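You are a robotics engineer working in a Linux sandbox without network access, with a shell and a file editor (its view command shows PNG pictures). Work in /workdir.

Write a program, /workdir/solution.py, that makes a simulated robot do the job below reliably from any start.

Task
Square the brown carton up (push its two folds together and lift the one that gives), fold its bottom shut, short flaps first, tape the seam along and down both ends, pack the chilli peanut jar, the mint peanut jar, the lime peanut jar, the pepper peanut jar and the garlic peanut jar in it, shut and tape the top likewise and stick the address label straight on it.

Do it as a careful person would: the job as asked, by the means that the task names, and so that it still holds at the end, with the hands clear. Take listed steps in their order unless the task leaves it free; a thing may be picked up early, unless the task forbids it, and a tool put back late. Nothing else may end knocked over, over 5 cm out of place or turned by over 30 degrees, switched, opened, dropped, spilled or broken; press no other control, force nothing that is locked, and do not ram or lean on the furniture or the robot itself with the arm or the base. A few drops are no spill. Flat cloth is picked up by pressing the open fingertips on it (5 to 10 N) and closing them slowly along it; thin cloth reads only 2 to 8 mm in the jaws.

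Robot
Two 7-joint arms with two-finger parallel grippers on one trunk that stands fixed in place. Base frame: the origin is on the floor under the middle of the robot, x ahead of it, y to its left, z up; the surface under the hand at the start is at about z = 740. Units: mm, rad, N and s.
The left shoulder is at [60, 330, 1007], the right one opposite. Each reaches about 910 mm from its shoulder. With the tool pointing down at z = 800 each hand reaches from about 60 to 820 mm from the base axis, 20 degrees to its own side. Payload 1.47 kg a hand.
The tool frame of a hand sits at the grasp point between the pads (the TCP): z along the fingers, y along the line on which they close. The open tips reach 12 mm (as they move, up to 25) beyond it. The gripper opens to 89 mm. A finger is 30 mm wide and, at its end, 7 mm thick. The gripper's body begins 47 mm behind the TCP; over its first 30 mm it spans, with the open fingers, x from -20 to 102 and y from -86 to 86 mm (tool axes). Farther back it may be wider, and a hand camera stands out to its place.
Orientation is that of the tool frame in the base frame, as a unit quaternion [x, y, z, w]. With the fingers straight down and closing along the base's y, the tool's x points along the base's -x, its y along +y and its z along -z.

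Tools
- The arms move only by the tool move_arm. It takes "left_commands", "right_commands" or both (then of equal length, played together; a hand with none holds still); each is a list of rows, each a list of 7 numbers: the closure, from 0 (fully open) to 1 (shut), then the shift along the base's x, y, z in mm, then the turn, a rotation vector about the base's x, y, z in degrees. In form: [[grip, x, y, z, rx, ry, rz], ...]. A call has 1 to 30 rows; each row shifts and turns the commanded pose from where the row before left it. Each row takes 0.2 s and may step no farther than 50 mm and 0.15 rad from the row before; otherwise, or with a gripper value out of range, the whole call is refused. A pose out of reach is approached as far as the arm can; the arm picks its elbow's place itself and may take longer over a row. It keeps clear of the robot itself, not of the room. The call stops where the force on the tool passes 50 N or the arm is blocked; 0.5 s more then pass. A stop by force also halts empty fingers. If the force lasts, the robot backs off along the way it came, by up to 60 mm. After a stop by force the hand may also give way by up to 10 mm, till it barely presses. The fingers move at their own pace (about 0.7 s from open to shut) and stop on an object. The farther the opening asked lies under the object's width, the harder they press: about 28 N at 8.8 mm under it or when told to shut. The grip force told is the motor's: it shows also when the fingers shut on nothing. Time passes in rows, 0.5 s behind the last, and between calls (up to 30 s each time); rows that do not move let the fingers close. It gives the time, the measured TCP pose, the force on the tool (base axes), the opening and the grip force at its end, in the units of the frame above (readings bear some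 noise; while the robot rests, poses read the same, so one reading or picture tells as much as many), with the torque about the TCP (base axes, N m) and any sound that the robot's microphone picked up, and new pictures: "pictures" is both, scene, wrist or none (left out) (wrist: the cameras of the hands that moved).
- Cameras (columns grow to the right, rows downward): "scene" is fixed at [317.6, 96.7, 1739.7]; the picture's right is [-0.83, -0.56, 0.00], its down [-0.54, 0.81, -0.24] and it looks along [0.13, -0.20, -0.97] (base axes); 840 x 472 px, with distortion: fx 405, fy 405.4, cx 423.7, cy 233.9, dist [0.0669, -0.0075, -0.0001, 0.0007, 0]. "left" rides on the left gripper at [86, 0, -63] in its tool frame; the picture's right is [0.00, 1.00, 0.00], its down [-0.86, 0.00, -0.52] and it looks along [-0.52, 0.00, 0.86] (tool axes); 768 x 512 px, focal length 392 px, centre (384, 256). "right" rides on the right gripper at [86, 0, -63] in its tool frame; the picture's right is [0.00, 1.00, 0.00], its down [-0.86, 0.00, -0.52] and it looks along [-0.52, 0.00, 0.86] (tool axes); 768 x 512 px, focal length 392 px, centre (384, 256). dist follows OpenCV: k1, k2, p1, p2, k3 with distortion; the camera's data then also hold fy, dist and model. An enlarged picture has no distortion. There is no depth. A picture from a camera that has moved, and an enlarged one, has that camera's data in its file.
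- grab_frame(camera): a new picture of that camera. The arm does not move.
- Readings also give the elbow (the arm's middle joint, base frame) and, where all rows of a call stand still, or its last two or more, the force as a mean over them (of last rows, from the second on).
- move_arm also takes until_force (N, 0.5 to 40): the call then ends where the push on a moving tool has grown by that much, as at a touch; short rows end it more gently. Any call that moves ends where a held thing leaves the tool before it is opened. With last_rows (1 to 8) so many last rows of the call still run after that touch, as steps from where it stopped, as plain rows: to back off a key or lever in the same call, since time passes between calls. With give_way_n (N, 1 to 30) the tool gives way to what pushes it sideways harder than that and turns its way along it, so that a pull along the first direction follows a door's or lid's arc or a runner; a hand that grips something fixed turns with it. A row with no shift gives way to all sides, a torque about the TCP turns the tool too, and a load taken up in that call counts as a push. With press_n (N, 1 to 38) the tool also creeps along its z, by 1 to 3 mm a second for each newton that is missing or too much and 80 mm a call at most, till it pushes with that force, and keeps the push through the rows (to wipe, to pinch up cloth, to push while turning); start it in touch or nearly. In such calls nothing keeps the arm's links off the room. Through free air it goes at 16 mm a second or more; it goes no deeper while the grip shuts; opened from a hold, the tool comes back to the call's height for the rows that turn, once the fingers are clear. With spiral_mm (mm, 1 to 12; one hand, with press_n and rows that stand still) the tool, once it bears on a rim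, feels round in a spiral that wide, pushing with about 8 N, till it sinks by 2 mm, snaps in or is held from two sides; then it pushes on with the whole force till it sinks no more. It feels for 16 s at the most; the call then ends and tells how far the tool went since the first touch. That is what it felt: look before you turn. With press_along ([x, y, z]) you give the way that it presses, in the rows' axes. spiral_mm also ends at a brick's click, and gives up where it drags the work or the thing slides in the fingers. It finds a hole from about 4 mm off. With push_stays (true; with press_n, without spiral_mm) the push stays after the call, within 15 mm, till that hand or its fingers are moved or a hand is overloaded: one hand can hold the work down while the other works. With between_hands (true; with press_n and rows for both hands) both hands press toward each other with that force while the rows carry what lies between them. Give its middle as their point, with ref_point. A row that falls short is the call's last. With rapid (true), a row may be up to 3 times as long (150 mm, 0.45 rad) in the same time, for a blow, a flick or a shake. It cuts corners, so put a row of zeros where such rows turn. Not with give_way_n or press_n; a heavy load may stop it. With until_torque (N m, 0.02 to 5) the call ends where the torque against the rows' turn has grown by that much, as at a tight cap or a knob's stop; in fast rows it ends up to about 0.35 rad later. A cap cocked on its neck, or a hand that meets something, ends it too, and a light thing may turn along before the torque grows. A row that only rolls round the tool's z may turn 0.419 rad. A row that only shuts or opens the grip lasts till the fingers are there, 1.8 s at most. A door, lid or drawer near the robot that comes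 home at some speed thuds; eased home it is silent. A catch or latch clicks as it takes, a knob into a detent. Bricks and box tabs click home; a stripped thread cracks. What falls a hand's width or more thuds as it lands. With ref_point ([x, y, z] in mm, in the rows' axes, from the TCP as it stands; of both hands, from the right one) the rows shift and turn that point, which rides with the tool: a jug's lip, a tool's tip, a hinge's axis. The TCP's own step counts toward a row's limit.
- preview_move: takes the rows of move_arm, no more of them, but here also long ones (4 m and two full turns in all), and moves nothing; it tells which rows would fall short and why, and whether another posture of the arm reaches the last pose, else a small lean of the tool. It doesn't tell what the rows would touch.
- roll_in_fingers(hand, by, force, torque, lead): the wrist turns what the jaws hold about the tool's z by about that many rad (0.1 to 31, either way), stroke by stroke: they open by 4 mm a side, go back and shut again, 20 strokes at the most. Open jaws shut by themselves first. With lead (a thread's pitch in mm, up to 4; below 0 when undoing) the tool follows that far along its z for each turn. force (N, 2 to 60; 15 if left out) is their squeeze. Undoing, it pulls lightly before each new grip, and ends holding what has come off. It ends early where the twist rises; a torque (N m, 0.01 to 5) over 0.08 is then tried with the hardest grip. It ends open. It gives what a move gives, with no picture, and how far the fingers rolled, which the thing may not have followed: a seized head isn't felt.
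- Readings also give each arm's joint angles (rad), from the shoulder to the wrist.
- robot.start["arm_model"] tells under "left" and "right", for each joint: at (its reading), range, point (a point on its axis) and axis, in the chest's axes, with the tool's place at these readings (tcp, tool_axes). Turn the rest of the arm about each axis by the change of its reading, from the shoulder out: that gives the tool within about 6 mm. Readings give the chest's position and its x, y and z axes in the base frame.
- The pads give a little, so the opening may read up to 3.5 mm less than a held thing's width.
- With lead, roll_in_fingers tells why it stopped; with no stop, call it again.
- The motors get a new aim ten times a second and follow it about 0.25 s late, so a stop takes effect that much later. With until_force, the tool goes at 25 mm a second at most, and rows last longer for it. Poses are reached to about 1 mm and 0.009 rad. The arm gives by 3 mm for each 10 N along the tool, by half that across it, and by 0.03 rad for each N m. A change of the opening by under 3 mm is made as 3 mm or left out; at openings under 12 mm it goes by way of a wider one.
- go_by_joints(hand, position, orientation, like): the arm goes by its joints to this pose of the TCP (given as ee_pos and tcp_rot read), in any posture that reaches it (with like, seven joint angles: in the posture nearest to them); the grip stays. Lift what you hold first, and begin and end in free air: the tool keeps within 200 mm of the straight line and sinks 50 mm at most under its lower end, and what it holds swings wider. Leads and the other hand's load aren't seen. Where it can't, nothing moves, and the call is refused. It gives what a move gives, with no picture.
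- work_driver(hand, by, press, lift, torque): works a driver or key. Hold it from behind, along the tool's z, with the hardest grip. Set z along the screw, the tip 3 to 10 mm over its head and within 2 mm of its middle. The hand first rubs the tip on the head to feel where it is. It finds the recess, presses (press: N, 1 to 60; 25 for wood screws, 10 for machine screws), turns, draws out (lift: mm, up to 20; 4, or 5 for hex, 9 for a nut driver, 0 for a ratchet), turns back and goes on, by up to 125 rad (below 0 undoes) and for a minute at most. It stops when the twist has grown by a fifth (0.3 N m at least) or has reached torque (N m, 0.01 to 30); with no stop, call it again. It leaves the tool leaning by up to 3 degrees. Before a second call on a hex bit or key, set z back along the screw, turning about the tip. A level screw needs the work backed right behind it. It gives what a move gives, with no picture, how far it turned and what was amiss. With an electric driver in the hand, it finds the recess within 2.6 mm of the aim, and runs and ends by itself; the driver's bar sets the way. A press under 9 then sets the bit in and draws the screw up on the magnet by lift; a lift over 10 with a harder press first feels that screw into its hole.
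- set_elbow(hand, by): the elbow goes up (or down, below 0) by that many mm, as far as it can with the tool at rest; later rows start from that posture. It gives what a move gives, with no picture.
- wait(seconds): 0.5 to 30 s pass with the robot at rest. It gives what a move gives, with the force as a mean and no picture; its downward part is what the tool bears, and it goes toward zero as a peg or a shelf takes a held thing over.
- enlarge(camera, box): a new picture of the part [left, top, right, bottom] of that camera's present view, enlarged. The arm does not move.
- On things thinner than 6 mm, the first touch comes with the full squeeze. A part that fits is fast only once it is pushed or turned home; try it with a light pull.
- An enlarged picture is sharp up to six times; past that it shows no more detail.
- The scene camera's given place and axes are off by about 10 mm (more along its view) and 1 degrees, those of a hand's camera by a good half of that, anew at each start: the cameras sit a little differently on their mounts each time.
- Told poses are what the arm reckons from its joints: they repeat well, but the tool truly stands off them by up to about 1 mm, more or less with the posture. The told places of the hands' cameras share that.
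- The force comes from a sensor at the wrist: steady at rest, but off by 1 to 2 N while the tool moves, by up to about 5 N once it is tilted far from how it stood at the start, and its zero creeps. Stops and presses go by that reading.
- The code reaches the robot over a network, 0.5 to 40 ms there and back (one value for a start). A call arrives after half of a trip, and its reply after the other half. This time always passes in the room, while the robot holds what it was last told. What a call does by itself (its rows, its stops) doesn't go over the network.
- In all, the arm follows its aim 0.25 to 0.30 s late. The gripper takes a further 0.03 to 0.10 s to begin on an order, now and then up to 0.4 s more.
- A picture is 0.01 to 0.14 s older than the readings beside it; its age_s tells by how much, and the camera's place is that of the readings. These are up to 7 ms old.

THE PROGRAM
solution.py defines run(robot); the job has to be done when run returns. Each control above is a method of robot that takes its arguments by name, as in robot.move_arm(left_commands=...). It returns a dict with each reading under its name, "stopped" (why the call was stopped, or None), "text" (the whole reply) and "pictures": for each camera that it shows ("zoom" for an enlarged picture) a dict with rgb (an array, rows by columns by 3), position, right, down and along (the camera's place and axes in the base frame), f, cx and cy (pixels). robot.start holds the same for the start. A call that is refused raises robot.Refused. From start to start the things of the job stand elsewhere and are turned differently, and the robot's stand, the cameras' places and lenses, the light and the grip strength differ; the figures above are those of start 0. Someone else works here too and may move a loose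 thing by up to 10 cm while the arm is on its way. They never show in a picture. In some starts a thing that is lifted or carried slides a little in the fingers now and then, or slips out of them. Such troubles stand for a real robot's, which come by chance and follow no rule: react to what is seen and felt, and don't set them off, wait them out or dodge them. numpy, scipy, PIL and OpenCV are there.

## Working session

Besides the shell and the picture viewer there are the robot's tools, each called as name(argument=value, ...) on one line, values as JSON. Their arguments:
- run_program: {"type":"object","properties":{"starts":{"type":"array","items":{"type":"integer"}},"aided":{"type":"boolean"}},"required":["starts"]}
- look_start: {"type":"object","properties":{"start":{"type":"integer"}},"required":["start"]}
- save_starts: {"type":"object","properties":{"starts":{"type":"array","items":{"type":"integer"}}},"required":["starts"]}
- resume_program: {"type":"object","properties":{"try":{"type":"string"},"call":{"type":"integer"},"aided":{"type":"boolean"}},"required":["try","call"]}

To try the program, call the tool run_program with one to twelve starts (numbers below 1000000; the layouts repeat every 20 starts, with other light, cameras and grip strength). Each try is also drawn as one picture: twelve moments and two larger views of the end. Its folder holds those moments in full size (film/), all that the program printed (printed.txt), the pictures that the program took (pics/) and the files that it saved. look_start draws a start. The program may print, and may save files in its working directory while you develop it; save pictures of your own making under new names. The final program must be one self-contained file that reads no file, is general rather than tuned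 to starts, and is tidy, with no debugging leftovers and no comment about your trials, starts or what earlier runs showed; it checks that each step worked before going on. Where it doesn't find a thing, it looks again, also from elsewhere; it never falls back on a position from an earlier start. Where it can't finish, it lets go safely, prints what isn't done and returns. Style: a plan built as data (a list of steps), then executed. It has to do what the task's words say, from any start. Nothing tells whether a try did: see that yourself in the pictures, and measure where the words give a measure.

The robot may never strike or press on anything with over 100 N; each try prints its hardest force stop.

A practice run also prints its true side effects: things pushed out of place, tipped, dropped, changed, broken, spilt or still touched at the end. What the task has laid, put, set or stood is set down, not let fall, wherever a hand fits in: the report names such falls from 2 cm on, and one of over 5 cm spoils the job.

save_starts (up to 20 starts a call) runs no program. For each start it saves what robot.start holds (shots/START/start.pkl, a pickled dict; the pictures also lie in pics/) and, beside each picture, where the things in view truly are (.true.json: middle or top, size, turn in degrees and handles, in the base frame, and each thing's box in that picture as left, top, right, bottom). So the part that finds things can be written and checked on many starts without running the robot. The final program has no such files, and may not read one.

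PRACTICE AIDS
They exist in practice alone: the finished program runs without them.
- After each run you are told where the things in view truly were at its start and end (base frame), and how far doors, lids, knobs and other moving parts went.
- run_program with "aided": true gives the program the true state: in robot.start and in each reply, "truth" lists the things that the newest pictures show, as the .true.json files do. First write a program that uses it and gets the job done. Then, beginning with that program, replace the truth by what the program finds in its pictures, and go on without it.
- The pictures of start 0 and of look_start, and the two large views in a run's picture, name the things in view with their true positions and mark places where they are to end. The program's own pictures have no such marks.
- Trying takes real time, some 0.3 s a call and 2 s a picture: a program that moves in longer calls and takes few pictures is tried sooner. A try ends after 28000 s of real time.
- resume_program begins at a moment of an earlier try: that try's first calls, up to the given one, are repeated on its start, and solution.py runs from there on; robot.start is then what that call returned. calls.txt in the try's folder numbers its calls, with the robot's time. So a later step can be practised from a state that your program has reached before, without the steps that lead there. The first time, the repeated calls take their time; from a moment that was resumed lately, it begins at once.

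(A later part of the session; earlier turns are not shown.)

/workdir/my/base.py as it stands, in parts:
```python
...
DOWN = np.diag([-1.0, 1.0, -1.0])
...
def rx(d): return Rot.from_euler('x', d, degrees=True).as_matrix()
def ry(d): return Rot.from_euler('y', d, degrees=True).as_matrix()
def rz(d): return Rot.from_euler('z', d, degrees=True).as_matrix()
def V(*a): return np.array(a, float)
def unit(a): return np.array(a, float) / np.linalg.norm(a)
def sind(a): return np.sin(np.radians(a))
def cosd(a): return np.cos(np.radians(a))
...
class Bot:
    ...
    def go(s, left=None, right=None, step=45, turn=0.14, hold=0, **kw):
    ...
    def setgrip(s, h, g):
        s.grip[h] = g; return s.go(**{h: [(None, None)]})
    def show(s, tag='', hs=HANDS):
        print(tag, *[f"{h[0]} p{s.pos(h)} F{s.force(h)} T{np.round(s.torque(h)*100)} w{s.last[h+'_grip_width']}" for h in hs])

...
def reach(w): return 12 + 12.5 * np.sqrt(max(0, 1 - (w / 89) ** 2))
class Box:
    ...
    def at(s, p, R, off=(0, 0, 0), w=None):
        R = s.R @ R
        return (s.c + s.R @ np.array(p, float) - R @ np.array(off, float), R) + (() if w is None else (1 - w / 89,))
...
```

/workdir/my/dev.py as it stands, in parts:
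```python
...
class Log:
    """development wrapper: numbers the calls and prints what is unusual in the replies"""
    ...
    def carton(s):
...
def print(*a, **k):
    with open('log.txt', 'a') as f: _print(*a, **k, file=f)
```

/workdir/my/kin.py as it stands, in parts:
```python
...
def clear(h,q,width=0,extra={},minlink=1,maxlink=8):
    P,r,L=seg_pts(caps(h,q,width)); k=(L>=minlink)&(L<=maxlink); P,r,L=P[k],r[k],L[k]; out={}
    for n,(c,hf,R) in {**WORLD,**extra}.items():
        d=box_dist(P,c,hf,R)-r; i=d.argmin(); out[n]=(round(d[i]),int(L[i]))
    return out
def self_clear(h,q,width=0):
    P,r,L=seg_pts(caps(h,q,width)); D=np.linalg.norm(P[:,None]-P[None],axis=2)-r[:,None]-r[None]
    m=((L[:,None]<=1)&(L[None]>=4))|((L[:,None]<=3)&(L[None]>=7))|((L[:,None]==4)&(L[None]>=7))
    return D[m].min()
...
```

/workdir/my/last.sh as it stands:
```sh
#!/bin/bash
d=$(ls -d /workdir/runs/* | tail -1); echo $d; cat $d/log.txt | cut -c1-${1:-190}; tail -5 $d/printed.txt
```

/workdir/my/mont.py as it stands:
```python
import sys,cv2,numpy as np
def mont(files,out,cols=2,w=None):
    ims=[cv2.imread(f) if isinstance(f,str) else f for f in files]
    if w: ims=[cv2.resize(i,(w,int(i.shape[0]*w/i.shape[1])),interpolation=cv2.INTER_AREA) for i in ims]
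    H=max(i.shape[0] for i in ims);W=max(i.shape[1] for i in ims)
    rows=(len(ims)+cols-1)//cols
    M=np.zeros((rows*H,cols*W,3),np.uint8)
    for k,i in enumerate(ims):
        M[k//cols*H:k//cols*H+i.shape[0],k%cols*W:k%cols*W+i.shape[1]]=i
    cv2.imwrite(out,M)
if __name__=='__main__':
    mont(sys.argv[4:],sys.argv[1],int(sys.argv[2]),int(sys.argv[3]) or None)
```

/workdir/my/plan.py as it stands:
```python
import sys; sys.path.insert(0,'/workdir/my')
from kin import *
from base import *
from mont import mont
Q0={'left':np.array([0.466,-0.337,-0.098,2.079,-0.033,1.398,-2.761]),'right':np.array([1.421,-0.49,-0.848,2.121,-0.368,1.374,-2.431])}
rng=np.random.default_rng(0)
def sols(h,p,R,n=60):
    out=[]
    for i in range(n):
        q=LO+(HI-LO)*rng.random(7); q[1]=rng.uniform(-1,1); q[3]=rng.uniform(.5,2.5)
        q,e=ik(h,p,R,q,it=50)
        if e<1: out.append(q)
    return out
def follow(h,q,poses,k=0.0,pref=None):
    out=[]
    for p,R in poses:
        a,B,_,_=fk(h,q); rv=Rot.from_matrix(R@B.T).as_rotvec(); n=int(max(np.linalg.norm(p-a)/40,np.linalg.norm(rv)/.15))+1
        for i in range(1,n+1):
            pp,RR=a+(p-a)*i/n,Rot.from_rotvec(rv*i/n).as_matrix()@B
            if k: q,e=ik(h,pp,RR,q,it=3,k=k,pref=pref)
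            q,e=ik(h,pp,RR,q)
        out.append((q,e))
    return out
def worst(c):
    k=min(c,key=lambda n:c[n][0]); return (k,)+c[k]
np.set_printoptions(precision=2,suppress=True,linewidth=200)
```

```bash
cd /workdir; my/last.sh 200
```

```text
/workdir/runs/029_start15
   carton [470.0, -4.0, 886.0] yaw -176.0 tilt 90 inside [476.0, -101.0, 931.0] yaw -176.0  Bb=0 Fb=-0 Lb=0 Rb=0 Bt=0 Ft=0 Bw=94 Lw=86
[ 469.  -101.   933.5] 4.0
start l p[ 309.2 -126.2  988.9] F[ 0.2 -1.3  0.2] T[14.  4. 14.] w50.1 r p[ 610.9 -115.6 1018.3] F[0.1 0.  0.6] T[-4.  1.  0.] w0.0
15 l p[ 334.1 -125.9  988.1] F[-5.4 -2.2  1.4] T[14.  6.  2.] w50.1 r p[ 582.6 -118.6 1016.8] F[5.2 0.9 0.4] T[-8. -6. -1.] w0.0
30 l p[ 345.6 -126.2  986.3] F[-6.2 -2.6  3.8] T[13. -2.  3.] w50.1 r p[ 568.2 -119.5 1012.7] F[5.4 0.9 0.8] T[-8. -5.  1.] w0.0
45 l p[ 364.9 -124.6  984.8] F[-6.6 -2.1  1.5] T[17.  0.  7.] w50.1 r p[ 555.4 -120.4 1005.5] F[4.7 0.  2.1] T[-5. -7.  4.] w0.0
   carton [477.0, -4.0, 887.0] yaw -176.0 tilt 90 inside [484.0, -101.0, 931.0] yaw -176.0  Bb=0 Fb=-0 Lb=50 Rb=30 Rt=0 Bw=91 Lw=89 Rw=89
60 l p[ 389.  -122.5  986.7] F[-4.7 -1.8  2. ] T[16.  2. 10.] w50.1 r p[ 543.  -121.3  993. ] F[2.5 0.2 2.5] T[-4. -2.  1.] w0.0
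75 l p[ 395.6 -122.9  980.1] F[-3.1 -1.7  7.3] T[ 13. -10.  14.] w50.1 r p[ 535.6 -121.3  979.5] F[1.5 0.  2.4] T[-6.  2.  3.] w0.0
90 l p[ 398.6 -122.8  970.1] F[-2.9 -1.2 12.4] T[18. -8. 16.] w50.4 r p[ 531.4 -122.1  965. ] F[1.3 0.  2.8] T[-10.  -1.   1.] w0.0
   carton [504.0, -2.0, 886.0] yaw -175.0 tilt 90 inside [512.0, -98.0, 931.0] yaw -175.0  Bb=0 Fb=-0 Lb=89 Rb=47 Rt=0 Bw=91 Lw=89 Rw=89
spread l p[ 372.8 -135.5  970.4] F[-37.    0.6  25.6] T[-12. -37.  34.] w54.3 r p[ 489.8 -132.5  982.6] F[34.9 -3.7 31.9] T[-82. 288. 120.] w69.3
   carton [494.0, -16.0, 893.0] yaw -175.0 tilt 90 inside [499.0, -112.0, 938.0] yaw -175.0  Bb=0 Fb=-0 Lb=81 Rb=32 Rt=0 Bw=91 Lw=89 Rw=89
   [18 move_arm] stopped in row 3 (left hand): the held thing left the tool; the commanded pose is now the measured one
STOP l p[ 368.8 -113.2 1029.6] F[-0.1 -1.4  0.5] T[14.  3. 14.] w51.3 r p[ 476.8 -123.7  971.8] F[1.7 0.4 5.9] T[-25.  44.   4.] w72.9
   carton [485.0, -9.0, 895.0] yaw -178.0 tilt 90 inside [485.0, -106.0, 939.0] yaw -178.0  Bb=-1 Fb=-0 Lb=87 Rb=25 Bt=1 Bw=92 Lw=88 Rw=88
```

```bash
cd /workdir; cat > my/flaps.py <<'EOF'
def ok(r):
    if r['stopped'] or 'out of reach' in r['text']: raise RuntimeError('stopped')
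def on_flap(K,hinge,d,R,be,r,gap=0,shift=(0,0,0),w=0):
    """the fingertip's end face rolls on the flap, its middle r from the hinge"""
    d=V(*d); e=d*sind(be)+Z*cosd(be); n=Z*sind(be)-d*cosd(be)
    P=[R@V(i*15,j*6.5,0) for i in (1,-1) for j in (1,-1)]
    low=min(P,key=lambda p:p@n); side=np.cross(e,n)
    flat=unit(np.cross(side,R[:,2])); flat*=np.sign(flat@(d+Z))
    p=V(*hinge)+e*(r+low@flat-low@e)+n*(2+gap-low@n)+V(*shift)
    return K.at(p,R,(0,0,reach(w)),w)
def fold(b,K,look):
    RL=ry(-42)@DOWN; RR=rx(25)@rz(-270)@DOWN
    def N(be,gap=0,up=0): return on_flap(K,(-117,-14,0),(1,0,0),RL,be,64,gap,(0,0,up),50)
    def F(be,gap=0,up=0,w=0,dx=0): return on_flap(K,(117,-14,0),(-1,0,0),RR,be,56,gap,(dx-w/2,0,up),w)
    ok(b.go(left=[(V(400,60,1080),rz(90)@DOWN),N(0,15,80),N(0,15)],right=[(V(600,-330,1060),rz(-200)@DOWN),F(0,15,110),F(0,15)],hold=1)); b.show('start')
    for be in range(15,91,15):
        ok(b.go(left=[N(be-7),N(be)],right=[F(be-7),F(be)],step=8,hold=1)); b.show(be)
        if be==45: look()
    look()
    ok(b.go(right=[F(90,2)]+[F(90,3,0,w,-w*.32) for w in range(12,73,10)]+[F(90,-2,0,72,-23)],left=[N(100)],hold=1)); b.show('spread'); look()
    def LL(be,gap=0,up=0,w=0,dy=0,lean=20): return on_flap(K,(-72,96.5,3),(0,-1,0),rx(-lean)@DOWN,be,64,gap,(0,dy,up),w)
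    def LR(be,gap=0,up=0): return on_flap(K,(40,-96.5,3),(0,1,0),RR,be,66,gap,(0,0,up))
    p=b.cmd['left'][0]
    ok(b.go(left=[(p+V(-30,0,50),None),(p+V(-30,20,130),None),LL(0,20,70),LL(0,12)],hold=1)); b.show('left out'); look()
    for be in range(20,81,20):
        ok(b.go(left=[LL(be-10),LL(be)],step=8,hold=1)); b.show(be)
    look()
    p=b.cmd['right'][0]
    ok(b.go(right=[(p+V(0,-20,45),None),(p+V(0,-50,130),None),LR(0,25,60),LR(0,12)],left=[LL(80),LL(80),LL(90,-1)],hold=1)); b.show('right out'); look()
    for be in (20,40,60,75,90):
        ok(b.go(right=[LR(be-8),LR(be)],step=8,hold=1)); b.show(be)
    look()
    ok(b.go(left=[LL(90,2+w/20,0,w,-w*32/44,20-w*18/44) for w in (0,11,22,33,44)]+[LL(90,-5,0,44,-32,2)],right=[LR(90,-3)],hold=1)); b.show('pressed')
    ok(b.go(right=[LR(90,30),(b.cmd['right'][0]+V(0,-120,100),None)],hold=2)); b.show('right off'); look()
EOF
cat my/flaps.py - <<'EOF' | my/mk.sh 029_start15 53
def run(robot):
    robot=Log(robot)
    b = Bot(robot)
    b.grip={'left':1,'right':1}
    def look(c='scene'): robot.grab_frame(camera=c); robot.carton()
    try: fold(b,Box((469,-101,933.5),4),look)
    except RuntimeError: b.show('STOP'); look()
    robot.grab_frame(camera='right')
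EOF
sed -n 49,56p runs/029_start15/calls.txt
```

```text
call 11: pair 9.0 links (8, 8) row 8
call 13: pair 11.0 links (8, 8) row 1
dry ok 31 calls 42 s {'left': array([ 0.5,  0.3,  0.5,  1.8, -0.1,  1.1, -2.1]), 'right': array([-0. , -0.1, -0. ,  1.9,  0.4,  1.4,  1.4])}
49 74.3 s move_arm
50 75.7 s move_arm
51 77.8 s move_arm
52 79.6 s move_arm
53 81.2 s move_arm
54 81.2 s grab_frame
55 88.2 s move_arm
56 89.3 s move_arm
```

resume_program(try="029_start15", call=53, aided=true)

```text
start 15: the program ran to its end; ended at 127 s after 31 calls; force stops 0; side effects: carton back bottom is still touched; carton front bottom is still touched; picture: runs/030_start15/film.png
truly, at the start (base frame, mm): brown carton middle [475.0, -125.0, 742.0], turned -90.0 degrees; chilli peanut jar middle [373.0, 166.0, 788.0], turned -99.0 degrees; brown carton inside top [430.0, -125.0, 838.0], turned -90.0 degrees; mint peanut jar middle [419.0, 74.0, 788.0], turned -90.0 degrees; lime peanut jar middle [465.0, 166.0, 788.0], turned -81.0 degrees; pepper peanut jar middle [511.0, 74.0, 788.0], turned -99.0 degrees; garlic peanut jar middle [557.0, 166.0, 788.0], turned -90.0 degrees; address label middle [669.0, 85.0, 815.0], turned -90.0 degrees; brown carton left bottom flap middle [380.0, -105.0, 749.0], turned to 0.0 degrees (shut 90.0, open 0.0); brown carton front bottom flap middle [376.0, -125.0, 742.0], turned to 0.0 degrees (shut 90.0, open 0.0); brown carton left wall middle [475.0, -105.0, 749.0], turned to 2.0 degrees (shut 90.0, open 0.0); jar board middle [465.0, 120.0, 745.0], turned -90.0 degrees; brown carton back bottom flap middle [376.0, -315.0, 752.0], turned to 0.0 degrees (shut 90.0, open 0.0); brown carton back wall middle [475.0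, -315.0, 752.0], turned to 178.0 degrees (shut 90.0, open 0.0); brown carton left top flap middle [570.0, -105.0, 749.0], turned to 0.0 degrees (shut 90.0, open 0.0); brown carton front top flap middle [574.0, -125.0, 742.0], turned to 0.0 degrees (shut 90.0, open 0.0)
truly, at the end (base frame, mm): brown carton middle [436.0, 0.0, 886.0], turned -166.0 degrees; chilli peanut jar middle [373.0, 166.0, 788.0], turned -99.0 degrees; brown carton inside top [459.0, -94.0, 931.0], turned -166.0 degrees; mint peanut jar middle [419.0, 74.0, 788.0], turned -90.0 degrees; lime peanut jar middle [465.0, 166.0, 788.0], turned -81.0 degrees; pepper peanut jar middle [511.0, 74.0, 788.0], turned -99.0 degrees; garlic peanut jar middle [557.0, 166.0, 788.0], turned -90.0 degrees; address label middle [669.0, 85.0, 815.0], turned -90.0 degrees; brown carton right bottom flap middle [389.0, -112.0, 933.0], turned to 89.8 degrees (shut 90.0, open 0.0); brown carton back bottom flap middle [464.0, -143.0, 938.0], turned to 88.5 degrees (shut 90.0, open 0.0); brown carton front bottom flap middle [448.0, -47.0, 937.0], turned to 90.0 degrees (shut 90.0, open 0.0); brown carton right wall middle [342.0, -122.0, 886.0], turned to 88.0 degrees (shut 90.0, open 0.0); brown carton left bottom flap middle [522.0, -77.0, 933.0], turned to 89.8 degrees (shut 90.0, open 0.0); brown carton back wall middle [475.0, -190.0, 886.0], turned to 92.0 degrees (shut 90.0, open 0.0); brown carton right top flap middle [343.0, -122.0, 792.0], turned to 0.3 degrees (shut 90.0, open 0.0); brown carton left wall middle [569.0, -67.0, 886.0], turned to 88.0 degrees (shut 90.0, open 0.0)
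truly, parts that move: brown carton left bottom flap turns from 90 (shut) to 0 (open) degrees: 0 at the start, 0 to 89.8 on the way, 89.8 at the end; brown carton front bottom flap turns from 90 (shut) to 0 (open) degrees: 0 at the start, 0 to 90.1 on the way, 90 at the end; brown carton left wall turns from 90 (shut) to 0 (open) degrees: 2 at the start, 2 to 89.4 on the way, 88 at the end; brown carton back bottom flap turns from 90 (shut) to 0 (open) degrees: 0 at the start, 0 to 88.9 on the way, 88.5 at the end; brown carton back wall turns from 90 (shut) to 0 (open) degrees: 178 at the start, 90.6 to 178 on the way, 92 at the end; brown carton left top flap turns from 90 (shut) to 0 (open) degrees: 0 at the start, 0 to 0.1 on the way, 0.1 at the end; brown carton front top flap turns from 90 (shut) to 0 (open) degrees: 0 at the start, -1.7 to 5.4 on the way, 1.4 at the end; brown carton back top flap turns from 90 (shut) to 0 (open) degrees: 0.1 at the start, -1.2 to 6.6 on the way, 2.8 at the end
```

```bash
cd /workdir; my/last.sh 200
```

```text
/workdir/runs/030_start15
start l p[ 310.1 -126.5 1018.3] F[-0.1 -1.3  0.7] T[14.  5. 14.] w50.1 r p[ 610.9 -114.4 1012.1] F[0.3 0.1 0.6] T[-5.  4.  3.] w0.0
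15 l p[ 342.8 -125.2 1016.2] F[-4.5 -2.   0.3] T[16.  7.  4.] w50.1 r p[ 581.7 -117.  1023.9] F[4.8 0.8 0.2] T[-6. -5.  1.] w0.0
30 l p[ 362.9 -123.9 1009.8] F[-4.1 -2.1  1.3] T[14.  6. 10.] w50.1 r p[ 565.9 -118.1 1019.3] F[5.2 0.6 0.5] T[-6.  1.  3.] w0.0
45 l p[ 377.8 -123.   998.2] F[-5.5 -1.8  2.5] T[14. 16. 12.] w50.1 r p[ 552.9 -119.5 1011.5] F[4.4 0.2 3. ] T[-8.  3.  1.] w0.0
   carton [450.0, -6.0, 886.0] yaw -176.0 tilt 90 inside [456.0, -102.0, 931.0] yaw -176.0  Bb=0 Fb=-0 Lb=30 Rb=50 Rt=0 Bw=91 Lw=89 Rw=89
60 l p[ 389.  -121.9  988.3] F[-3.7 -2.3  4. ] T[10. 14. 14.] w50.1 r p[ 542.  -120.2 1000.9] F[3.  0.6 6.1] T[-10.   3.   5.] w0.0
75 l p[ 394.5 -121.8  976.6] F[-2.7 -1.5  3.3] T[13. 11. 14.] w50.1 r p[ 535.1 -120.2  985. ] F[1.4 0.3 6.1] T[-11.   5.   4.] w0.0
90 l p[ 397.5 -120.9  964.5] F[-2.5 -1.8  4.2] T[16.  6. 16.] w50.1 r p[ 531.3 -120.2  968.3] F[-1.3 -0.3  6.1] T[-11.  10.   2.] w0.0
   carton [450.0, -6.0, 886.0] yaw -176.0 tilt 90 inside [457.0, -102.0, 931.0] yaw -176.0  Bb=0 Fb=-0 Lb=84 Rb=88 Bt=0 Rt=0 Bw=91 Rw=89
spread l p[ 398.1 -120.2  955.4] F[-0.8 -1.9  3.7] T[16.  7. 15.] w50.1 r p[ 472.4 -122.7  960.3] F[2.2 0.3 3.5] T[-11. -13.   2.] w72.3
   carton [450.0, -6.0, 886.0] yaw -176.0 tilt 90 inside [456.0, -102.0, 931.0] yaw -176.0  Bb=0 Fb=-0 Lb=87 Rb=96 Bt=-0 Rt=0 Bw=91 Rw=89
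left out l p[ 387.3   18.7 1027.4] F[-0.7 -0.3  0.8] T[  8. -11.   5.] w0.0 r p[ 472.5 -122.4  960.6] F[0.4 0.1 5.2] T[-12.   0.   2.] w72.3
   carton [450.0, -5.0, 886.0] yaw -176.0 tilt 90 inside [456.0, -102.0, 931.0] yaw -176.0  Bb=0 Fb=-0 Lb=87 Rb=88 Bt=-0 Ft=1 Rt=0 Bw=91 Rw=89
20 l p[ 390.   -17.  1024.8] F[-2.9  3.9  3.1] T[ 1. -6.  1.] w0.0 r p[ 473.  -123.7  960.6] F[ 0.4 -2.   5. ] T[-17.  -1.   0.] w72.3
40 l p[ 392.5  -38.9 1016.3] F[-1.4  3.7  6.2] T[  1. -11.   6.] w0.0 r p[ 472.7 -123.4  960.1] F[ 0.7 -1.5  4.3] T[-16.   4.   2.] w72.3
60 l p[ 394.4  -55.9 1000.1] F[0.5 1.7 7.7] T[  2. -14.   7.] w0.0 r p[ 472.5 -123.   959.6] F[ 0.6 -0.8  3.6] T[-13.   8.   3.] w72.0
80 l p[395.4 -65.8 979.3] F[ 0.1 -0.3  8.2] T[ 0. -8.  6.] w0.0 r p[ 472.  -121.5  959. ] F[0.1 1.5 3.1] T[-5.  7.  1.] w72.0
   carton [448.0, -20.0, 886.0] yaw -174.0 tilt 90 inside [458.0, -116.0, 931.0] yaw -174.0  Bb=0 Fb=70 Lb=89 Rb=89 Bt=6 Ft=-1 Rt=0 Bw=91 Rw=89
right out l p[395.3 -66.8 968.1] F[1.1 0.  7.1] T[ 5. -9.  3.] w0.0 r p[ 518.1 -231.5 1033.5] F[0.2 0.2 0.8] T[-8.  3.  2.] w0.0
   carton [448.0, -18.0, 886.0] yaw -174.0 tilt 90 inside [457.0, -114.0, 931.0] yaw -174.0  Bb=0 Fb=84 Lb=90 Rb=89 Bt=4 Ft=0 Rt=0 Bw=91 Rw=89
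20 l p[394.8 -65.2 965.7] F[-0.3  2.5  5.3] T[13. -7.  5.] w0.0 r p[ 516.9 -194.1 1031.4] F[ 2.8 -3.2  2.3] T[-7.  0. -3.] w0.0
40 l p[394.1 -65.7 965. ] F[-0.9  1.9  4.4] T[11. -7.  5.] w0.0 r p[ 514.9 -170.1 1020.1] F[ 1.  -3.6  5.3] T[-4.  5.  3.] w0.0
60 l p[394.1 -65.8 965. ] F[-0.8  1.7  4.6] T[10. -8.  5.] w0.0 r p[ 513.  -149.4  999.6] F[ 0.7 -1.9  5.7] T[-4.  6.  4.] w0.0
75 l p[394.  -66.4 965.3] F[0.  0.2 4.2] T[ 5. -9.  4.] w0.0 r p[ 512.8 -142.1  985.2] F[-0.1 -0.3  6.1] T[3. 5. 3.] w0.0
90 l p[394.1 -66.8 965.5] F[ 0.6 -0.8  4. ] T[ 3. -9.  5.] w0.0 r p[ 512.3 -138.2  974.1] F[-2.2  0.4 10.1] T[-13.  11.   1.] w0.0
   carton [435.0, 6.0, 886.0] yaw -166.0 tilt 90 inside [458.0, -88.0, 931.0] yaw -166.0  Bb=78 Fb=88 Lb=90 Rb=90 Bt=-0 Ft=5 Bw=92 Rw=88
pressed l p[ 397.9 -105.5  963.1] F[-0.2  2.6  9.5] T[24.  2.  3.] w44.4 r p[ 512.9 -140.7  968.1] F[ 0.5 -1.8  5.4] T[-22.   5.   3.] w0.0
right off l p[ 398.  -106.5  963.5] F[0.6 1.1 9.5] T[3. 2. 5.] w44.4 r p[ 511.6 -259.6 1064.5] F[0.1 0.5 0.4] T[-9.  1.  0.] w0.0
   carton [436.0, 0.0, 886.0] yaw -166.0 tilt 90 inside [459.0, -94.0, 931.0] yaw -166.0  Bb=88 Fb=90 Lb=90 Rb=90 Bt=3 Ft=1 Bw=92 Rw=88
```

```bash
cd /workdir; tail -4 runs/030_start15/calls.txt; cat > my/gun.py <<'EOF'
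ROL=V(235.5,-33.5,0); GP=V(46,0,0); RG=ry(24)@DOWN
def gun_at(P,G,g=GP,Rg=RG): return (np.array(P,float)+G@(g-ROL),G@Rg)
def GT(t): return np.stack([V(sind(t),0,-cosd(t)),V(cosd(t),0,sind(t)),V(0,-1,0)],1)
EOF
cat my/flaps.py my/gun.py - <<'EOF' | my/mk.sh 030_start15 82
def run(robot):
    robot=Log(robot)
    b = Bot(robot)
    b.grip={'left':0.505,'right':0.4}
    def look(c='scene'): robot.grab_frame(camera=c); robot.carton()
    H=V(411,-552,769); P0=H+ROL; I=np.eye(3)
    ok(b.go(right=[(V(480,-480,1000),rz(-135)@DOWN),(gun_at(P0+V(0,0,120),I)[0],rz(-50)@DOWN),gun_at(P0+V(0,0,80),I),gun_at(P0,I)],hold=1)); b.show('at gun'); look()
    b.setgrip('right',1); b.show('gripped')
    ok(b.go(right=[gun_at(P0+V(0,0,60),I)],step=15,hold=2)); b.show('lifted'); look()
    K=Box((455.5,-95,933.5),14)
    def G(x,z,t,y=0): return gun_at(K.c+K.R@V(x,y,z),K.R@GT(t))
    ok(b.go(right=[gun_at(P0+V(0,30,200),I),G(150,60,0,-200),G(165,40,-25),G(150,-60,-25)],hold=2)); b.show('at far'); look()
EOF
```

```text
81 125.2 s move_arm
82 127.2 s move_arm
83 127.2 s grab_frame
84 127.2 s grab_frame
call 1: right limit 0.02 j7 row 29
call 2: right jump -0.77 row 0; right limit 0.0 j7 row 7
call 4: right limit 0.0 j7 row 0
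call 5: right limit 0.0 j7 row 0
call 7: right limit 0.0 j7 row 0; right UNREACHABLE -94.16 row 11 [ 586. -364. 1091.] q[-0.5  1.1  0.5  0.4  0.7  2.4 -2.1]; right jump -1.63 row 12; right stretched 0.35 row 7 [ 521. -443. 1030.]; right self 14.68 row 7
dry ok 8 calls 17 s {'left': array([ 0.7,  0.2,  0.2,  1.8, -0. ,  1.1, -2.1]), 'right': array([-0.1,  1. ,  0.3,  1.2,  1.7,  1.6, -1.7])}
```

```bash
cd /workdir; cat > my/t2.py <<'EOF'
import sys; sys.path.insert(0,'/workdir/my')
from plan import *
exec(open('/workdir/my/gun.py').read())
def test(name,Rg,g,c,yaw,tf,turn):
    K=Box(c,yaw); H=V(411,-552,769); P0=H+ROL; I=np.eye(3)
    G=lambda x,z,t,y=0: gun_at(K.c+K.R@V(x,y,z),K.R@GT(t),g,Rg)
    pre=[(V(450,-450,1000),rz(-a)@DOWN) for a in range(90,turn,90)]
    ps=[gun_at(P0,I,g,Rg),gun_at(P0+V(-30,30,150),I,g,Rg),G(60,60,30,-200),G(140,40,0),G(131,-60,tf),G(131,17,tf),G(0,17,10),G(-131,17,40),G(-131,-5,55),G(-131,-60,55),G(-145,-60,30)]
    out=follow('right',Q0['right'],pre+ps,k=0.05)[len(pre):]
    print(name,c,yaw,tf)
    for (q,e),(p,R) in zip(out,ps): print('  ',np.round(p),q,round(e),'self',round(self_clear('right',q)),worst(clear('right',q,22,maxlink=7)))
if __name__=='__main__':
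  for c in ((470,-100,933.5),(470,-100,838)):
    test('cam handle a-24',ry(24)@DOWN,V(46,0,0),c,0,-25,360)
    test('cam head a-10',ry(10)@rz(180)@DOWN,V(48,0,0),c,0,-25,200)
EOF
python3 my/t2.py
```

```text
cam handle a-24 (470, -100, 933.5) 0 -25
   [ 457. -552.  769.] [-0.07  0.57 -0.4   1.91  0.04  1.09  2.67] 0 self 92 ('table', 66, 7)
   [ 427. -522.  919.] [ 0.1   0.2  -0.52  1.95 -0.08  1.4   2.73] 0 self 91 ('table', 216, 7)
   [ 464. -300. 1174.] [ 0.46  0.74 -1.28  1.95  1.46  2.93  3.05] 111 self -44 ('trunk', 217, 1)
   [ 644. -100. 1163.] [ 0.75  0.79 -1.28  2.18  1.5   2.93  3.05] 441 self -44 ('table', 199, 5)
   [ 711. -100. 1031.] [ 0.59  0.79 -0.96  2.37  1.47  2.93  3.05] 569 self -44 ('table', 98, 5)
   [ 711. -100. 1108.] [ 0.56  0.84 -0.93  2.27  1.49  2.93  3.05] 571 self -44 ('table', 92, 5)
   [ 470. -100. 1143.] [ 0.65  0.83 -1.01  2.17  1.52  2.93  3.05] 254 self -44 ('table', 128, 5)
   [ 243. -100. 1117.] [ 2.24  0.5  -2.43  2.84  1.54  2.42  3.05] 25 self 35 ('trunk', 217, 1)
   [ 203. -100. 1065.] [ 2.02  0.74 -2.2   2.91  1.45  2.61  2.66] 0 self 27 ('trunk', 217, 1)
   [ 203. -100. 1010.] [ 1.76  0.6  -1.84  2.88  1.36  2.49  2.38] 0 self 48 ('table', 172, 5)
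   [ 259. -100. 1054.] [ 1.76  0.52 -1.89  2.85  1.58  2.5   3.03] 0 self 23 ('table', 186, 5)
cam head a-10 (470, -100, 933.5) 0 -25
   [ 459. -552.  769.] [-0.25  0.39 -0.23  2.14  0.01  0.77 -0.48] 0 self 92 ('table', 67, 7)
   [ 429. -522.  919.] [-0.22 -0.   -0.22  2.16 -0.08  1.14 -0.4 ] 0 self 91 ('table', 217, 7)
   [ 465. -300. 1173.] [-0.46  0.15 -0.1   1.97  1.35  2.21  0.47] 0 self 82 ('trunk', 217, 1)
   [ 644. -100. 1161.] [-0.22  0.47  0.24  1.6   1.63  1.61  1.09] 0 self 84 ('leaflet', 180, 7)
   [ 711. -100. 1029.] [-0.27  0.84  0.37  1.39  1.51  1.46  1.38] 0 self 86 ('leaflet', 80, 7)
   [ 711. -100. 1106.] [-0.32  0.74  0.45  1.37  1.5   1.42  1.51] 0 self 87 ('leaflet', 110, 7)
   [ 470. -100. 1141.] [-0.41 -0.03  0.34  2.28  1.65  1.76  0.73] 0 self 83 ('trunk', 217, 1)
   [ 244. -100. 1116.] [-0.02 -0.83 -0.12  2.97  1.49  1.78  0.31] 0 self 22 ('trunk', 217, 1)
   [ 205. -100. 1063.] [ 0.05 -0.92 -0.24  3.12  1.36  1.71 -0.02] 0 self -21 ('trunk', 217, 1)
   [ 205. -100. 1008.] [ 0.14 -0.65 -0.33  3.13  1.29  1.66 -0.31] 0 self -20 ('table', 185, 7)
   [ 260. -100. 1053.] [ 0.2  -0.57 -0.33  2.98  1.43  1.66  0.19] 0 self 19 ('table', 198, 7)
cam handle a-24 (470, -100, 838) 0 -25
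   [ 457. -552.  769.] [-0.07  0.57 -0.4   1.91  0.04  1.09  2.67] 0 self 92 ('table', 66, 7)
   [ 427. -522.  919.] [ 0.1   0.2  -0.52  1.95 -0.08  1.4   2.73] 0 self 91 ('table', 216, 7)
   [ 464. -300. 1079.] [ 0.17  0.64 -0.81  1.95  1.36  2.66  3.05] 51 self -1 ('table', 193, 5)
   [ 644. -100. 1068.] [ 0.31  0.74 -0.85  2.05  1.5   2.66  3.05] 405 self -1 ('table', 139, 5)
   [ 711. -100.  936.] [ 0.35  0.74 -0.85  2.36  1.53  2.66  3.05] 562 self -1 ('table', 83, 5)
   [ 711. -100. 1013.] [ 0.39  0.74 -0.85  2.32  1.56  2.66  3.05] 557 self -1 ('table', 90, 5)
   [ 470. -100. 1047.] [-1.6  -2.01  1.53  2.2   1.03 -1.39  1.96] 318 self 78 ('trunk', 98, 2)
   [ 243. -100. 1022.] [-0.36 -1.95  2.71  3.16  1.64 -1.59  1.44] 245 self -66 ('trunk', 47, 3)
   [ 203. -100.  969.] [-0.24 -1.95  2.95  3.13  1.77 -1.59  1.1 ] 226 self -76 ('trunk', 29, 3)
   [ 203. -100.  914.] [-0.2  -1.95  3.04  3.13  1.76 -1.59  1.07] 226 self -73 ('trunk', 24, 3)
   [ 259. -100.  959.] [-0.23 -1.95  2.93  3.13  1.73 -1.59  1.51] 238 self -77 ('trunk', 30, 3)
cam head a-10 (470, -100, 838) 0 -25
   [ 459. -552.  769.] [-0.25  0.39 -0.23  2.14  0.01  0.77 -0.48] 0 self 92 ('table', 67, 7)
   [ 429. -522.  919.] [-0.22 -0.   -0.22  2.16 -0.08  1.14 -0.4 ] 0 self 91 ('table', 217, 7)
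   [ 465. -300. 1077.] [-0.49  0.29 -0.06  2.03  1.23  2.14  0.23] 0 self 85 ('trunk', 217, 1)
   [ 644. -100. 1066.] [-0.26  0.61  0.29  1.65  1.56  1.59  0.91] 0 self 84 ('leaflet', 148, 7)
   [ 711. -100.  934.] [-0.28  1.03  0.4   1.33  1.44  1.44  1.26] 0 self 85 ('leaflet', 47, 7)
   [ 711. -100. 1011.] [-0.34  0.9   0.48  1.39  1.43  1.4   1.36] 0 self 86 ('leaflet', 74, 7)
   [ 470. -100. 1045.] [-0.52  0.19  0.47  2.31  1.56  1.69  0.49] 0 self 84 ('table', 178, 7)
   [ 244. -100. 1020.] [-0.2  -0.45  0.05  3.01  1.43  1.85 -0.13] 0 self 11 ('table', 176, 7)
   [ 205. -100.  968.] [-0.11 -0.34 -0.05  3.09  1.32  1.76 -0.58] 0 self -9 ('table', 145, 7)
   [ 205. -100.  913.] [-0.06  0.05 -0.06  3.    1.32  1.7  -0.88] 0 self 15 ('table', 90, 7)
   [ 260. -100.  957.] [-0.06 -0.05 -0.07  2.92  1.4   1.77 -0.26] 0 self 37 ('table', 102, 7)
```

```bash
cd /workdir; sed -i 's/^ROL=.*/ROL=V(235.5,-33.5,0); GP=V(52,0,-3); RG=ry(6)@rz(180)@DOWN/' my/gun.py
cat my/flaps.py my/gun.py - <<'EOF' | my/mk.sh 030_start15 82
def run(robot):
    robot=Log(robot)
    b = Bot(robot)
    b.grip={'left':0.505,'right':0.4}
    def look(c='scene'): robot.grab_frame(camera=c); robot.carton()
    H=V(411,-552,769); P0=H+ROL; I=np.eye(3)
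    ok(b.go(right=[(V(480,-480,1000),rz(-200)@DOWN),gun_at(P0+V(0,0,80),I),gun_at(P0,I)],hold=1)); b.show('at gun'); look()
    b.setgrip('right',1); b.show('gripped')
    ok(b.go(right=[gun_at(P0+V(0,0,60),I)],step=15,hold=2)); b.show('lifted'); look()
    K=Box((455.5,-95,933.5),14)
    def G(x,z,t,y=0): return gun_at(K.c+K.R@V(x,y,z),K.R@GT(t))
    ok(b.go(right=[gun_at(P0+V(-30,30,170),I),G(60,50,30,-260),G(150,50,0,-60),G(165,40,-25),G(150,-60,-25)],hold=2)); b.show('at far'); look(); look('right')
EOF
```

```text
call 6: right stretched 0.62 row 26 [ 720.  -26. 1126.]
dry ok 9 calls 13 s {'left': array([ 0.7,  0.2,  0.2,  1.8, -0. ,  1.1, -2.1]), 'right': array([-0.2,  1.1,  0.5,  0.9,  1.2,  1.5,  1.6])}
```

resume_program(try="030_start15", call=82, aided=true)

```text
start 15: the program crashed; ended at 136 s after 6 calls; force stops 0; side effects: carton back bottom is still touched; carton front bottom is still touched; picture: runs/031_start15/film.png
truly, at the start (base frame, mm): brown carton middle [475.0, -125.0, 742.0], turned -90.0 degrees; chilli peanut jar middle [373.0, 166.0, 788.0], turned -99.0 degrees; brown carton inside top [430.0, -125.0, 838.0], turned -90.0 degrees; mint peanut jar middle [419.0, 74.0, 788.0], turned -90.0 degrees; lime peanut jar middle [465.0, 166.0, 788.0], turned -81.0 degrees; pepper peanut jar middle [511.0, 74.0, 788.0], turned -99.0 degrees; garlic peanut jar middle [557.0, 166.0, 788.0], turned -90.0 degrees; address label middle [669.0, 85.0, 815.0], turned -90.0 degrees; brown carton left bottom flap middle [380.0, -105.0, 749.0], turned to 0.0 degrees (shut 90.0, open 0.0); brown carton front bottom flap middle [376.0, -125.0, 742.0], turned to 0.0 degrees (shut 90.0, open 0.0); brown carton left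 wall middle [475.0, -105.0, 749.0], turned to 2.0 degrees (shut 90.0, open 0.0); jar board middle [465.0, 120.0, 745.0], turned -90.0 degrees; brown carton back bottom flap middle [376.0, -315.0, 752.0], turned to 0.0 degrees (shut 90.0, open 0.0); brown carton back wall middle [475.0, -315.0, 752.0], turned to 178.0 degrees (shut 90.0, open 0.0); brown carton left top flap middle [570.0, -105.0, 749.0], turned to 0.0 degrees (shut 90.0, open 0.0); brown carton front top flap middle [574.0, -125.0, 742.0], turned to 0.0 degrees (shut 90.0, open 0.0)
truly, at the end (base frame, mm): brown carton middle [436.0, -1.0, 886.0], turned -166.0 degrees; chilli peanut jar middle [373.0, 166.0, 788.0], turned -99.0 degrees; brown carton inside top [459.0, -95.0, 931.0], turned -166.0 degrees; mint peanut jar middle [419.0, 74.0, 788.0], turned -90.0 degrees; lime peanut jar middle [465.0, 166.0, 788.0], turned -81.0 degrees; pepper peanut jar middle [511.0, 74.0, 788.0], turned -99.0 degrees; garlic peanut jar middle [557.0, 166.0, 788.0], turned -90.0 degrees; address label middle [669.0, 85.0, 815.0], turned -90.0 degrees; brown carton right bottom flap middle [390.0, -113.0, 933.0], turned to 89.7 degrees (shut 90.0, open 0.0); brown carton back bottom flap middle [464.0, -144.0, 940.0], turned to 86.0 degrees (shut 90.0, open 0.0); brown carton front bottom flap middle [448.0, -48.0, 939.0], turned to 87.5 degrees (shut 90.0, open 0.0); brown carton right wall middle [342.0, -123.0, 886.0], turned to 88.0 degrees (shut 90.0, open 0.0); brown carton left bottom flap middle [522.0, -78.0, 933.0], turned to 89.7 degrees (shut 90.0, open 0.0); brown carton back wall middle [476.0, -191.0, 886.0], turned to 92.0 degrees (shut 90.0, open 0.0); brown carton right top flap middle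 [343.0, -123.0, 791.0], turned to 0.3 degrees (shut 90.0, open 0.0); red tape gun middle [417.0, -553.0, 769.0], turned 2.0 degrees
truly, parts that move: brown carton left bottom flap turns from 90 (shut) to 0 (open) degrees: 0 at the start, 0 to 89.8 on the way, 89.7 at the end; brown carton front bottom flap turns from 90 (shut) to 0 (open) degrees: 0 at the start, 0 to 90.1 on the way, 87.5 at the end; brown carton left wall turns from 90 (shut) to 0 (open) degrees: 2 at the start, 2 to 89.4 on the way, 88 at the end; brown carton back bottom flap turns from 90 (shut) to 0 (open) degrees: 0 at the start, 0 to 88.9 on the way, 86 at the end; brown carton back wall turns from 90 (shut) to 0 (open) degrees: 178 at the start, 90.6 to 178 on the way, 92 at the end; brown carton left top flap turns from 90 (shut) to 0 (open) degrees: 0 at the start, 0 to 0.1 on the way, 0.1 at the end; brown carton front top flap turns from 90 (shut) to 0 (open) degrees: 0 at the start, 0 to 0.5 on the way, 0.5 at the end; brown carton back top flap turns from 90 (shut) to 0 (open) degrees: 0.1 at the start, -0.2 to 6.6 on the way, 3.4 at the end
Traceback (most recent call last):
  File "solution.py", line 167, in run
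    ok(b.go(right=[gun_at(P0+V(-30,30,170),I),G(60,50,30,-260),G(150,50,0,-60),G(165,40,-25),G(150,-60,-25)],hold=2)); b.show('at far'); look(); look('right')
    ~~^^^^^^^^^^^^^^^^^^^^^^^^^^^^^^^^^^^^^^^^^^^^^^^^^^^^^^^^^^^^^^^^^^^^^^^^^^^^^^^^^^^^^^^^^^^^^^^^^^^^^^^^^^^^^^^
  File "solution.py", line 120, in ok
    if r['stopped'] or 'out of reach' in r['text']: raise RuntimeError('stopped')
                                                    ^^^^^^^^^^^^^^^^^^^^^^^^^^^^^
RuntimeError: stopped
```

```bash
cd /workdir; my/last.sh 300
```

```text
/workdir/runs/031_start15
at gun l p[ 398.1 -106.6  963.1] F[0.8 0.5 9.3] T[7. 2. 3.] w44.4 r p[ 462.7 -553.8  767.5] F[-1.1  0.4  4.7] T[7. 0. 3.] w54.0
   carton [436.0, 0.0, 886.0] yaw -166.0 tilt 90 inside [459.0, -94.0, 931.0] yaw -166.0  Bb=88 Fb=90 Lb=90 Rb=90 Bt=3 Bw=92 Rw=88 | gun [505.0, -535.0, 769.0] yaw 0.0 tilt 0 h [[411.0, -552.0, 769.0]]
gripped l p[ 398.1 -106.5  963.1] F[1.  0.5 9.2] T[9. 2. 3.] w44.4 r p[ 464.  -554.9  770.7] F[-2.1  0.4 10.9] T[-10. -18.   9.] w21.9
lifted l p[ 398.1 -106.7  963.1] F[1.4 0.2 8.7] T[10.  2.  2.] w44.4 r p[ 463.1 -551.8  825.8] F[-0.1  0.5 -4.1] T[-15.  24.   1.] w21.9
   carton [436.0, 0.0, 886.0] yaw -166.0 tilt 90 inside [459.0, -94.0, 931.0] yaw -166.0  Bb=88 Fb=90 Lb=90 Rb=90 Bt=3 Bw=92 Rw=88 | gun [507.0, -535.0, 821.0] yaw 0.0 tilt 5 h [[414.0, -552.0, 829.0]]
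   [6 move_arm] stopped in row 5 (right hand): the held thing left the tool; the commanded pose is now the measured one
    ~~^^^^^^^^^^^^^^^^^^^^^^^^^^^^^^^^^^^^^^^^^^^^^^^^^^^^^^^^^^^^^^^^^^^^^^^^^^^^^^^^^^^^^^^^^^^^^^^^^^^^^^^^^^^^^^^
  File "solution.py", line 120, in ok
    if r['stopped'] or 'out of reach' in r['text']: raise RuntimeError('stopped')
                                                    ^^^^^^^^^^^^^^^^^^^^^^^^^^^^^
RuntimeError: stopped
```

```bash
cd /workdir; ls runs/031_start15/film runs/031_start15/pics; python3 - <<'EOF'
import json
for l in open('/workdir/runs/031_start15/states.jsonl'):
    s=json.loads(l)
    if 'right_ee_pos' in s: print(s['n'],s['time'],s['right_ee_pos'],s['right_contact_force'],s['right_wrist_torque'],s['right_grip_width'],s['right_finger_force'],{k:v for k,v in s.items() if 'sound' in k or 'heard' in k})
EOF
python3 my/mont.py my/a.png 2 760 $(ls runs/031_start15/film/* | tail -4)
```

```text
runs/031_start15/film:
00_73s.png
01_78s.png
02_89s.png
03_94s.png
04_100s.png
05_106s.png
06_112s.png
07_119s.png
08_125s.png
09_131s.png
10_134s.png
11_136s.png

runs/031_start15/pics:
108_scene.json
108_scene.png
111_scene.json
111_scene.png
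1 131.0 [462.7, -553.8, 767.5] [-1.1, 0.4, 4.7] [0.07, 0.0, 0.03] 54.0 0.7 {}
3 132.2 [464.0, -554.9, 770.7] [-2.1, 0.4, 10.9] [-0.1, -0.18, 0.09] 21.9 28.4 {}
4 134.2 [463.1, -551.8, 825.8] [-0.1, 0.5, -4.1] [-0.15, 0.24, 0.01] 21.9 27.4 {}
6 136.5 [444.7, -498.7, 967.3] [0.2, 0.7, 0.1] [-0.1, 0.02, 0.03] 0.0 22.2 {}
```

View /workdir/my/a.png

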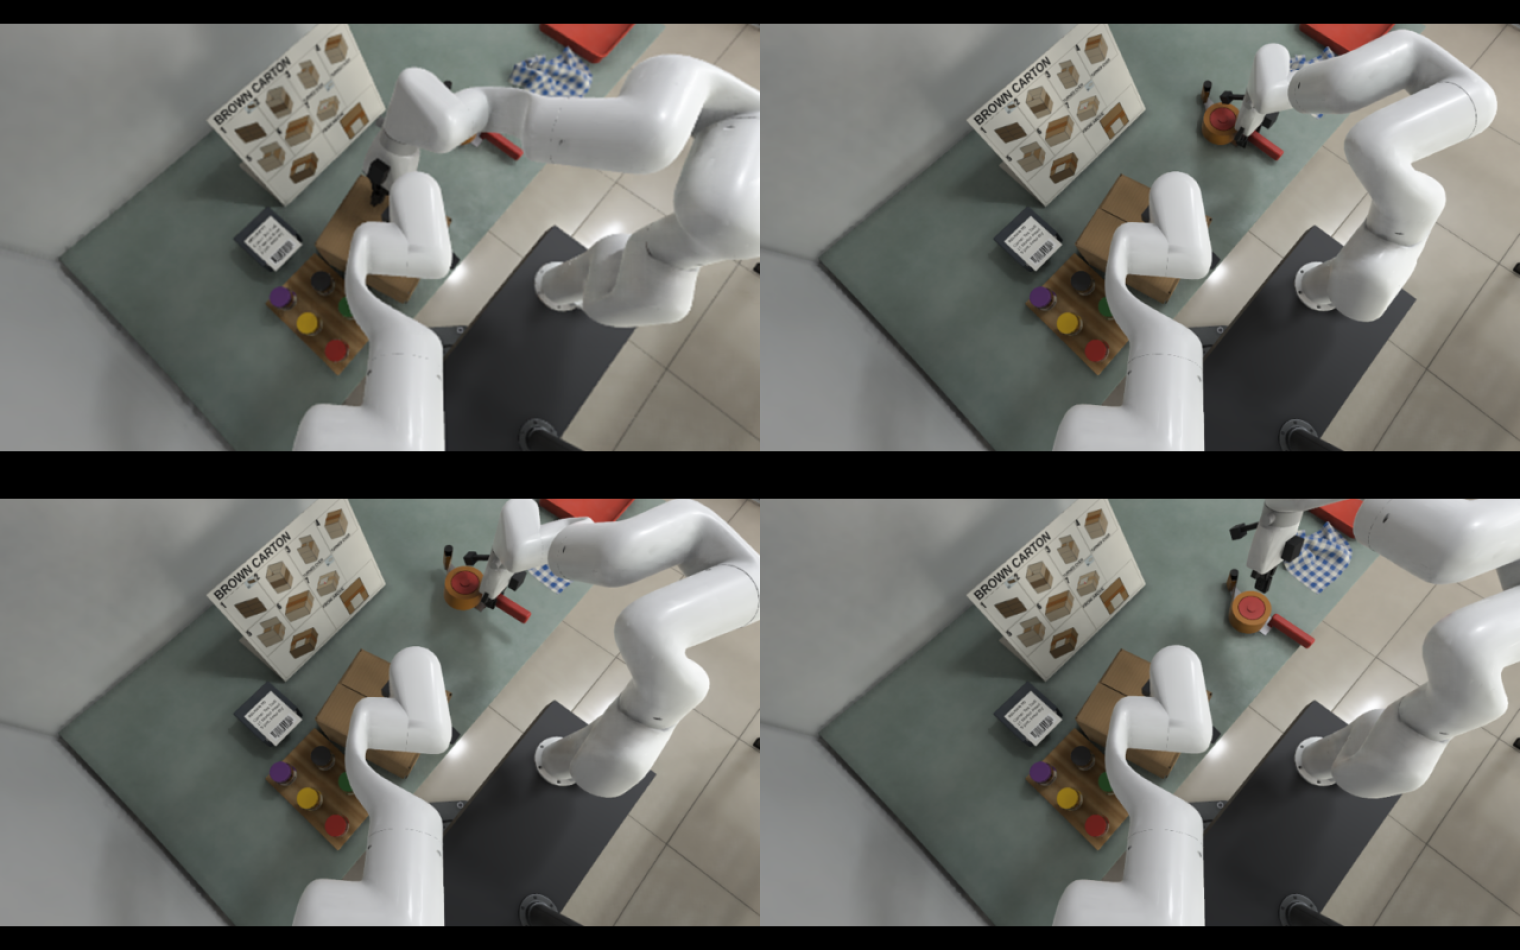

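```bash
cd /workdir; cat my/flaps.py my/gun.py - <<'EOF' | my/mk.sh 031_start15 86
def run(robot):
    robot=Log(robot)
    b = Bot(robot)
    b.grip={'left':0.505,'right':1}
    def look(c='scene'): robot.grab_frame(camera=c); robot.carton()
    H=V(411,-552,769); P0=H+ROL; I=np.eye(3)
    K=Box((455.5,-95,933.5),14)
    def G(x,z,t,y=0): return gun_at(K.c+K.R@V(x,y,z),K.R@GT(t))
    try:
        for z in (80,100,130,170):
            ok(b.go(right=[gun_at(P0+V(0,0,z),I)],step=10,hold=1)); b.show(z,['right']); look()
        ok(b.go(right=[G(60,50,30,-300)],step=20,turn=0.08,hold=1)); b.show('up',['right']); look()
        ok(b.go(right=[G(150,50,0,-60),G(165,40,-15),G(150,-60,-20)],step=25,turn=0.08,hold=2)); b.show('at far'); look(); look('right')
    except RuntimeError: b.show('STOP'); look()
EOF
```

```text
dry ok 13 calls 16 s {'left': array([ 0.7,  0.2,  0.2,  1.8, -0. ,  1.1, -2.1]), 'right': array([-0.2,  1.1,  0.6,  1. ,  1.2,  1.5,  1.5])}
```

resume_program(try="031_start15", call=86, aided=true)

```text
start 15: the program ran to its end; ended at 150 s after 13 calls; force stops 0; side effects: carton back bottom is still touched; carton front bottom is still touched; tape gun is still touched; picture: runs/032_start15/film.png
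truly, at the start (base frame, mm): brown carton middle [475.0, -125.0, 742.0], turned -90.0 degrees; chilli peanut jar middle [373.0, 166.0, 788.0], turned -99.0 degrees; brown carton inside top [430.0, -125.0, 838.0], turned -90.0 degrees; mint peanut jar middle [419.0, 74.0, 788.0], turned -90.0 degrees; lime peanut jar middle [465.0, 166.0, 788.0], turned -81.0 degrees; pepper peanut jar middle [511.0, 74.0, 788.0], turned -99.0 degrees; garlic peanut jar middle [557.0, 166.0, 788.0], turned -90.0 degrees; address label middle [669.0, 85.0, 815.0], turned -90.0 degrees; brown carton left bottom flap middle [380.0, -105.0, 749.0], turned to 0.0 degrees (shut 90.0, open 0.0); brown carton front bottom flap middle [376.0, -125.0, 742.0], turned to 0.0 degrees (shut 90.0, open 0.0); brown carton left wall middle [475.0, -105.0, 749.0], turned to 2.0 degrees (shut 90.0, open 0.0); jar board middle [465.0, 120.0, 745.0], turned -90.0 degrees; brown carton back bottom flap middle [376.0, -315.0, 752.0], turned to 0.0 degrees (shut 90.0, open 0.0); brown carton back wall middle [475.0, -315.0, 752.0], turned to 178.0 degrees (shut 90.0, open 0.0); brown carton left top flap middle [570.0, -105.0, 749.0], turned to 0.0 degrees (shut 90.0, open 0.0); brown carton front top flap middle [574.0, -125.0, 742.0], turned to 0.0 degrees (shut 90.0, open 0.0)
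truly, at the end (base frame, mm): brown carton middle [436.0, 0.0, 886.0], turned -166.0 degrees; chilli peanut jar middle [373.0, 166.0, 788.0], turned -99.0 degrees; brown carton inside top [459.0, -94.0, 931.0], turned -166.0 degrees; mint peanut jar middle [419.0, 74.0, 788.0], turned -90.0 degrees; lime peanut jar middle [465.0, 166.0, 788.0], turned -81.0 degrees; pepper peanut jar middle [511.0, 74.0, 788.0], turned -99.0 degrees; garlic peanut jar middle [557.0, 166.0, 788.0], turned -90.0 degrees; address label middle [669.0, 85.0, 815.0], turned -90.0 degrees; brown carton right bottom flap middle [389.0, -113.0, 933.0], turned to 89.8 degrees (shut 90.0, open 0.0); brown carton back bottom flap middle [464.0, -143.0, 938.0], turned to 88.5 degrees (shut 90.0, open 0.0); brown carton front bottom flap middle [448.0, -47.0, 937.0], turned to 90.0 degrees (shut 90.0, open 0.0); red tape gun middle [683.0, -1.0, 981.0], turned 124.0 degrees; brown carton right wall middle [342.0, -122.0, 886.0], turned to 88.0 degrees (shut 90.0, open 0.0); brown carton left bottom flap middle [522.0, -77.0, 933.0], turned to 89.8 degrees (shut 90.0, open 0.0); brown carton back wall middle [475.0, -190.0, 886.0], turned to 92.0 degrees (shut 90.0, open 0.0); brown carton right top flap middle [343.0, -122.0, 792.0], turned to 0.3 degrees (shut 90.0, open 0.0)
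truly, parts that move: brown carton left bottom flap turns from 90 (shut) to 0 (open) degrees: 0 at the start, 0 to 89.8 on the way, 89.8 at the end; brown carton front bottom flap turns from 90 (shut) to 0 (open) degrees: 0 at the start, 0 to 90 on the way, 90 at the end; brown carton left wall turns from 90 (shut) to 0 (open) degrees: 2 at the start, 2 to 88 on the way, 88 at the end; brown carton back bottom flap turns from 90 (shut) to 0 (open) degrees: 0 at the start, 0 to 88.5 on the way, 88.5 at the end; brown carton back wall turns from 90 (shut) to 0 (open) degrees: 178 at the start, 92 to 178 on the way, 92 at the end; brown carton left top flap turns from 90 (shut) to 0 (open) degrees: 0 at the start, 0 to 0 on the way, 0 at the end; brown carton front top flap turns from 90 (shut) to 0 (open) degrees: 0 at the start, 0 to 0 on the way, 0 at the end; brown carton right bottom flap turns from 90 (shut) to 0 (open) degrees: 89.8 at the start, 89.8 to 89.8 on the way, 89.8 at the end
```

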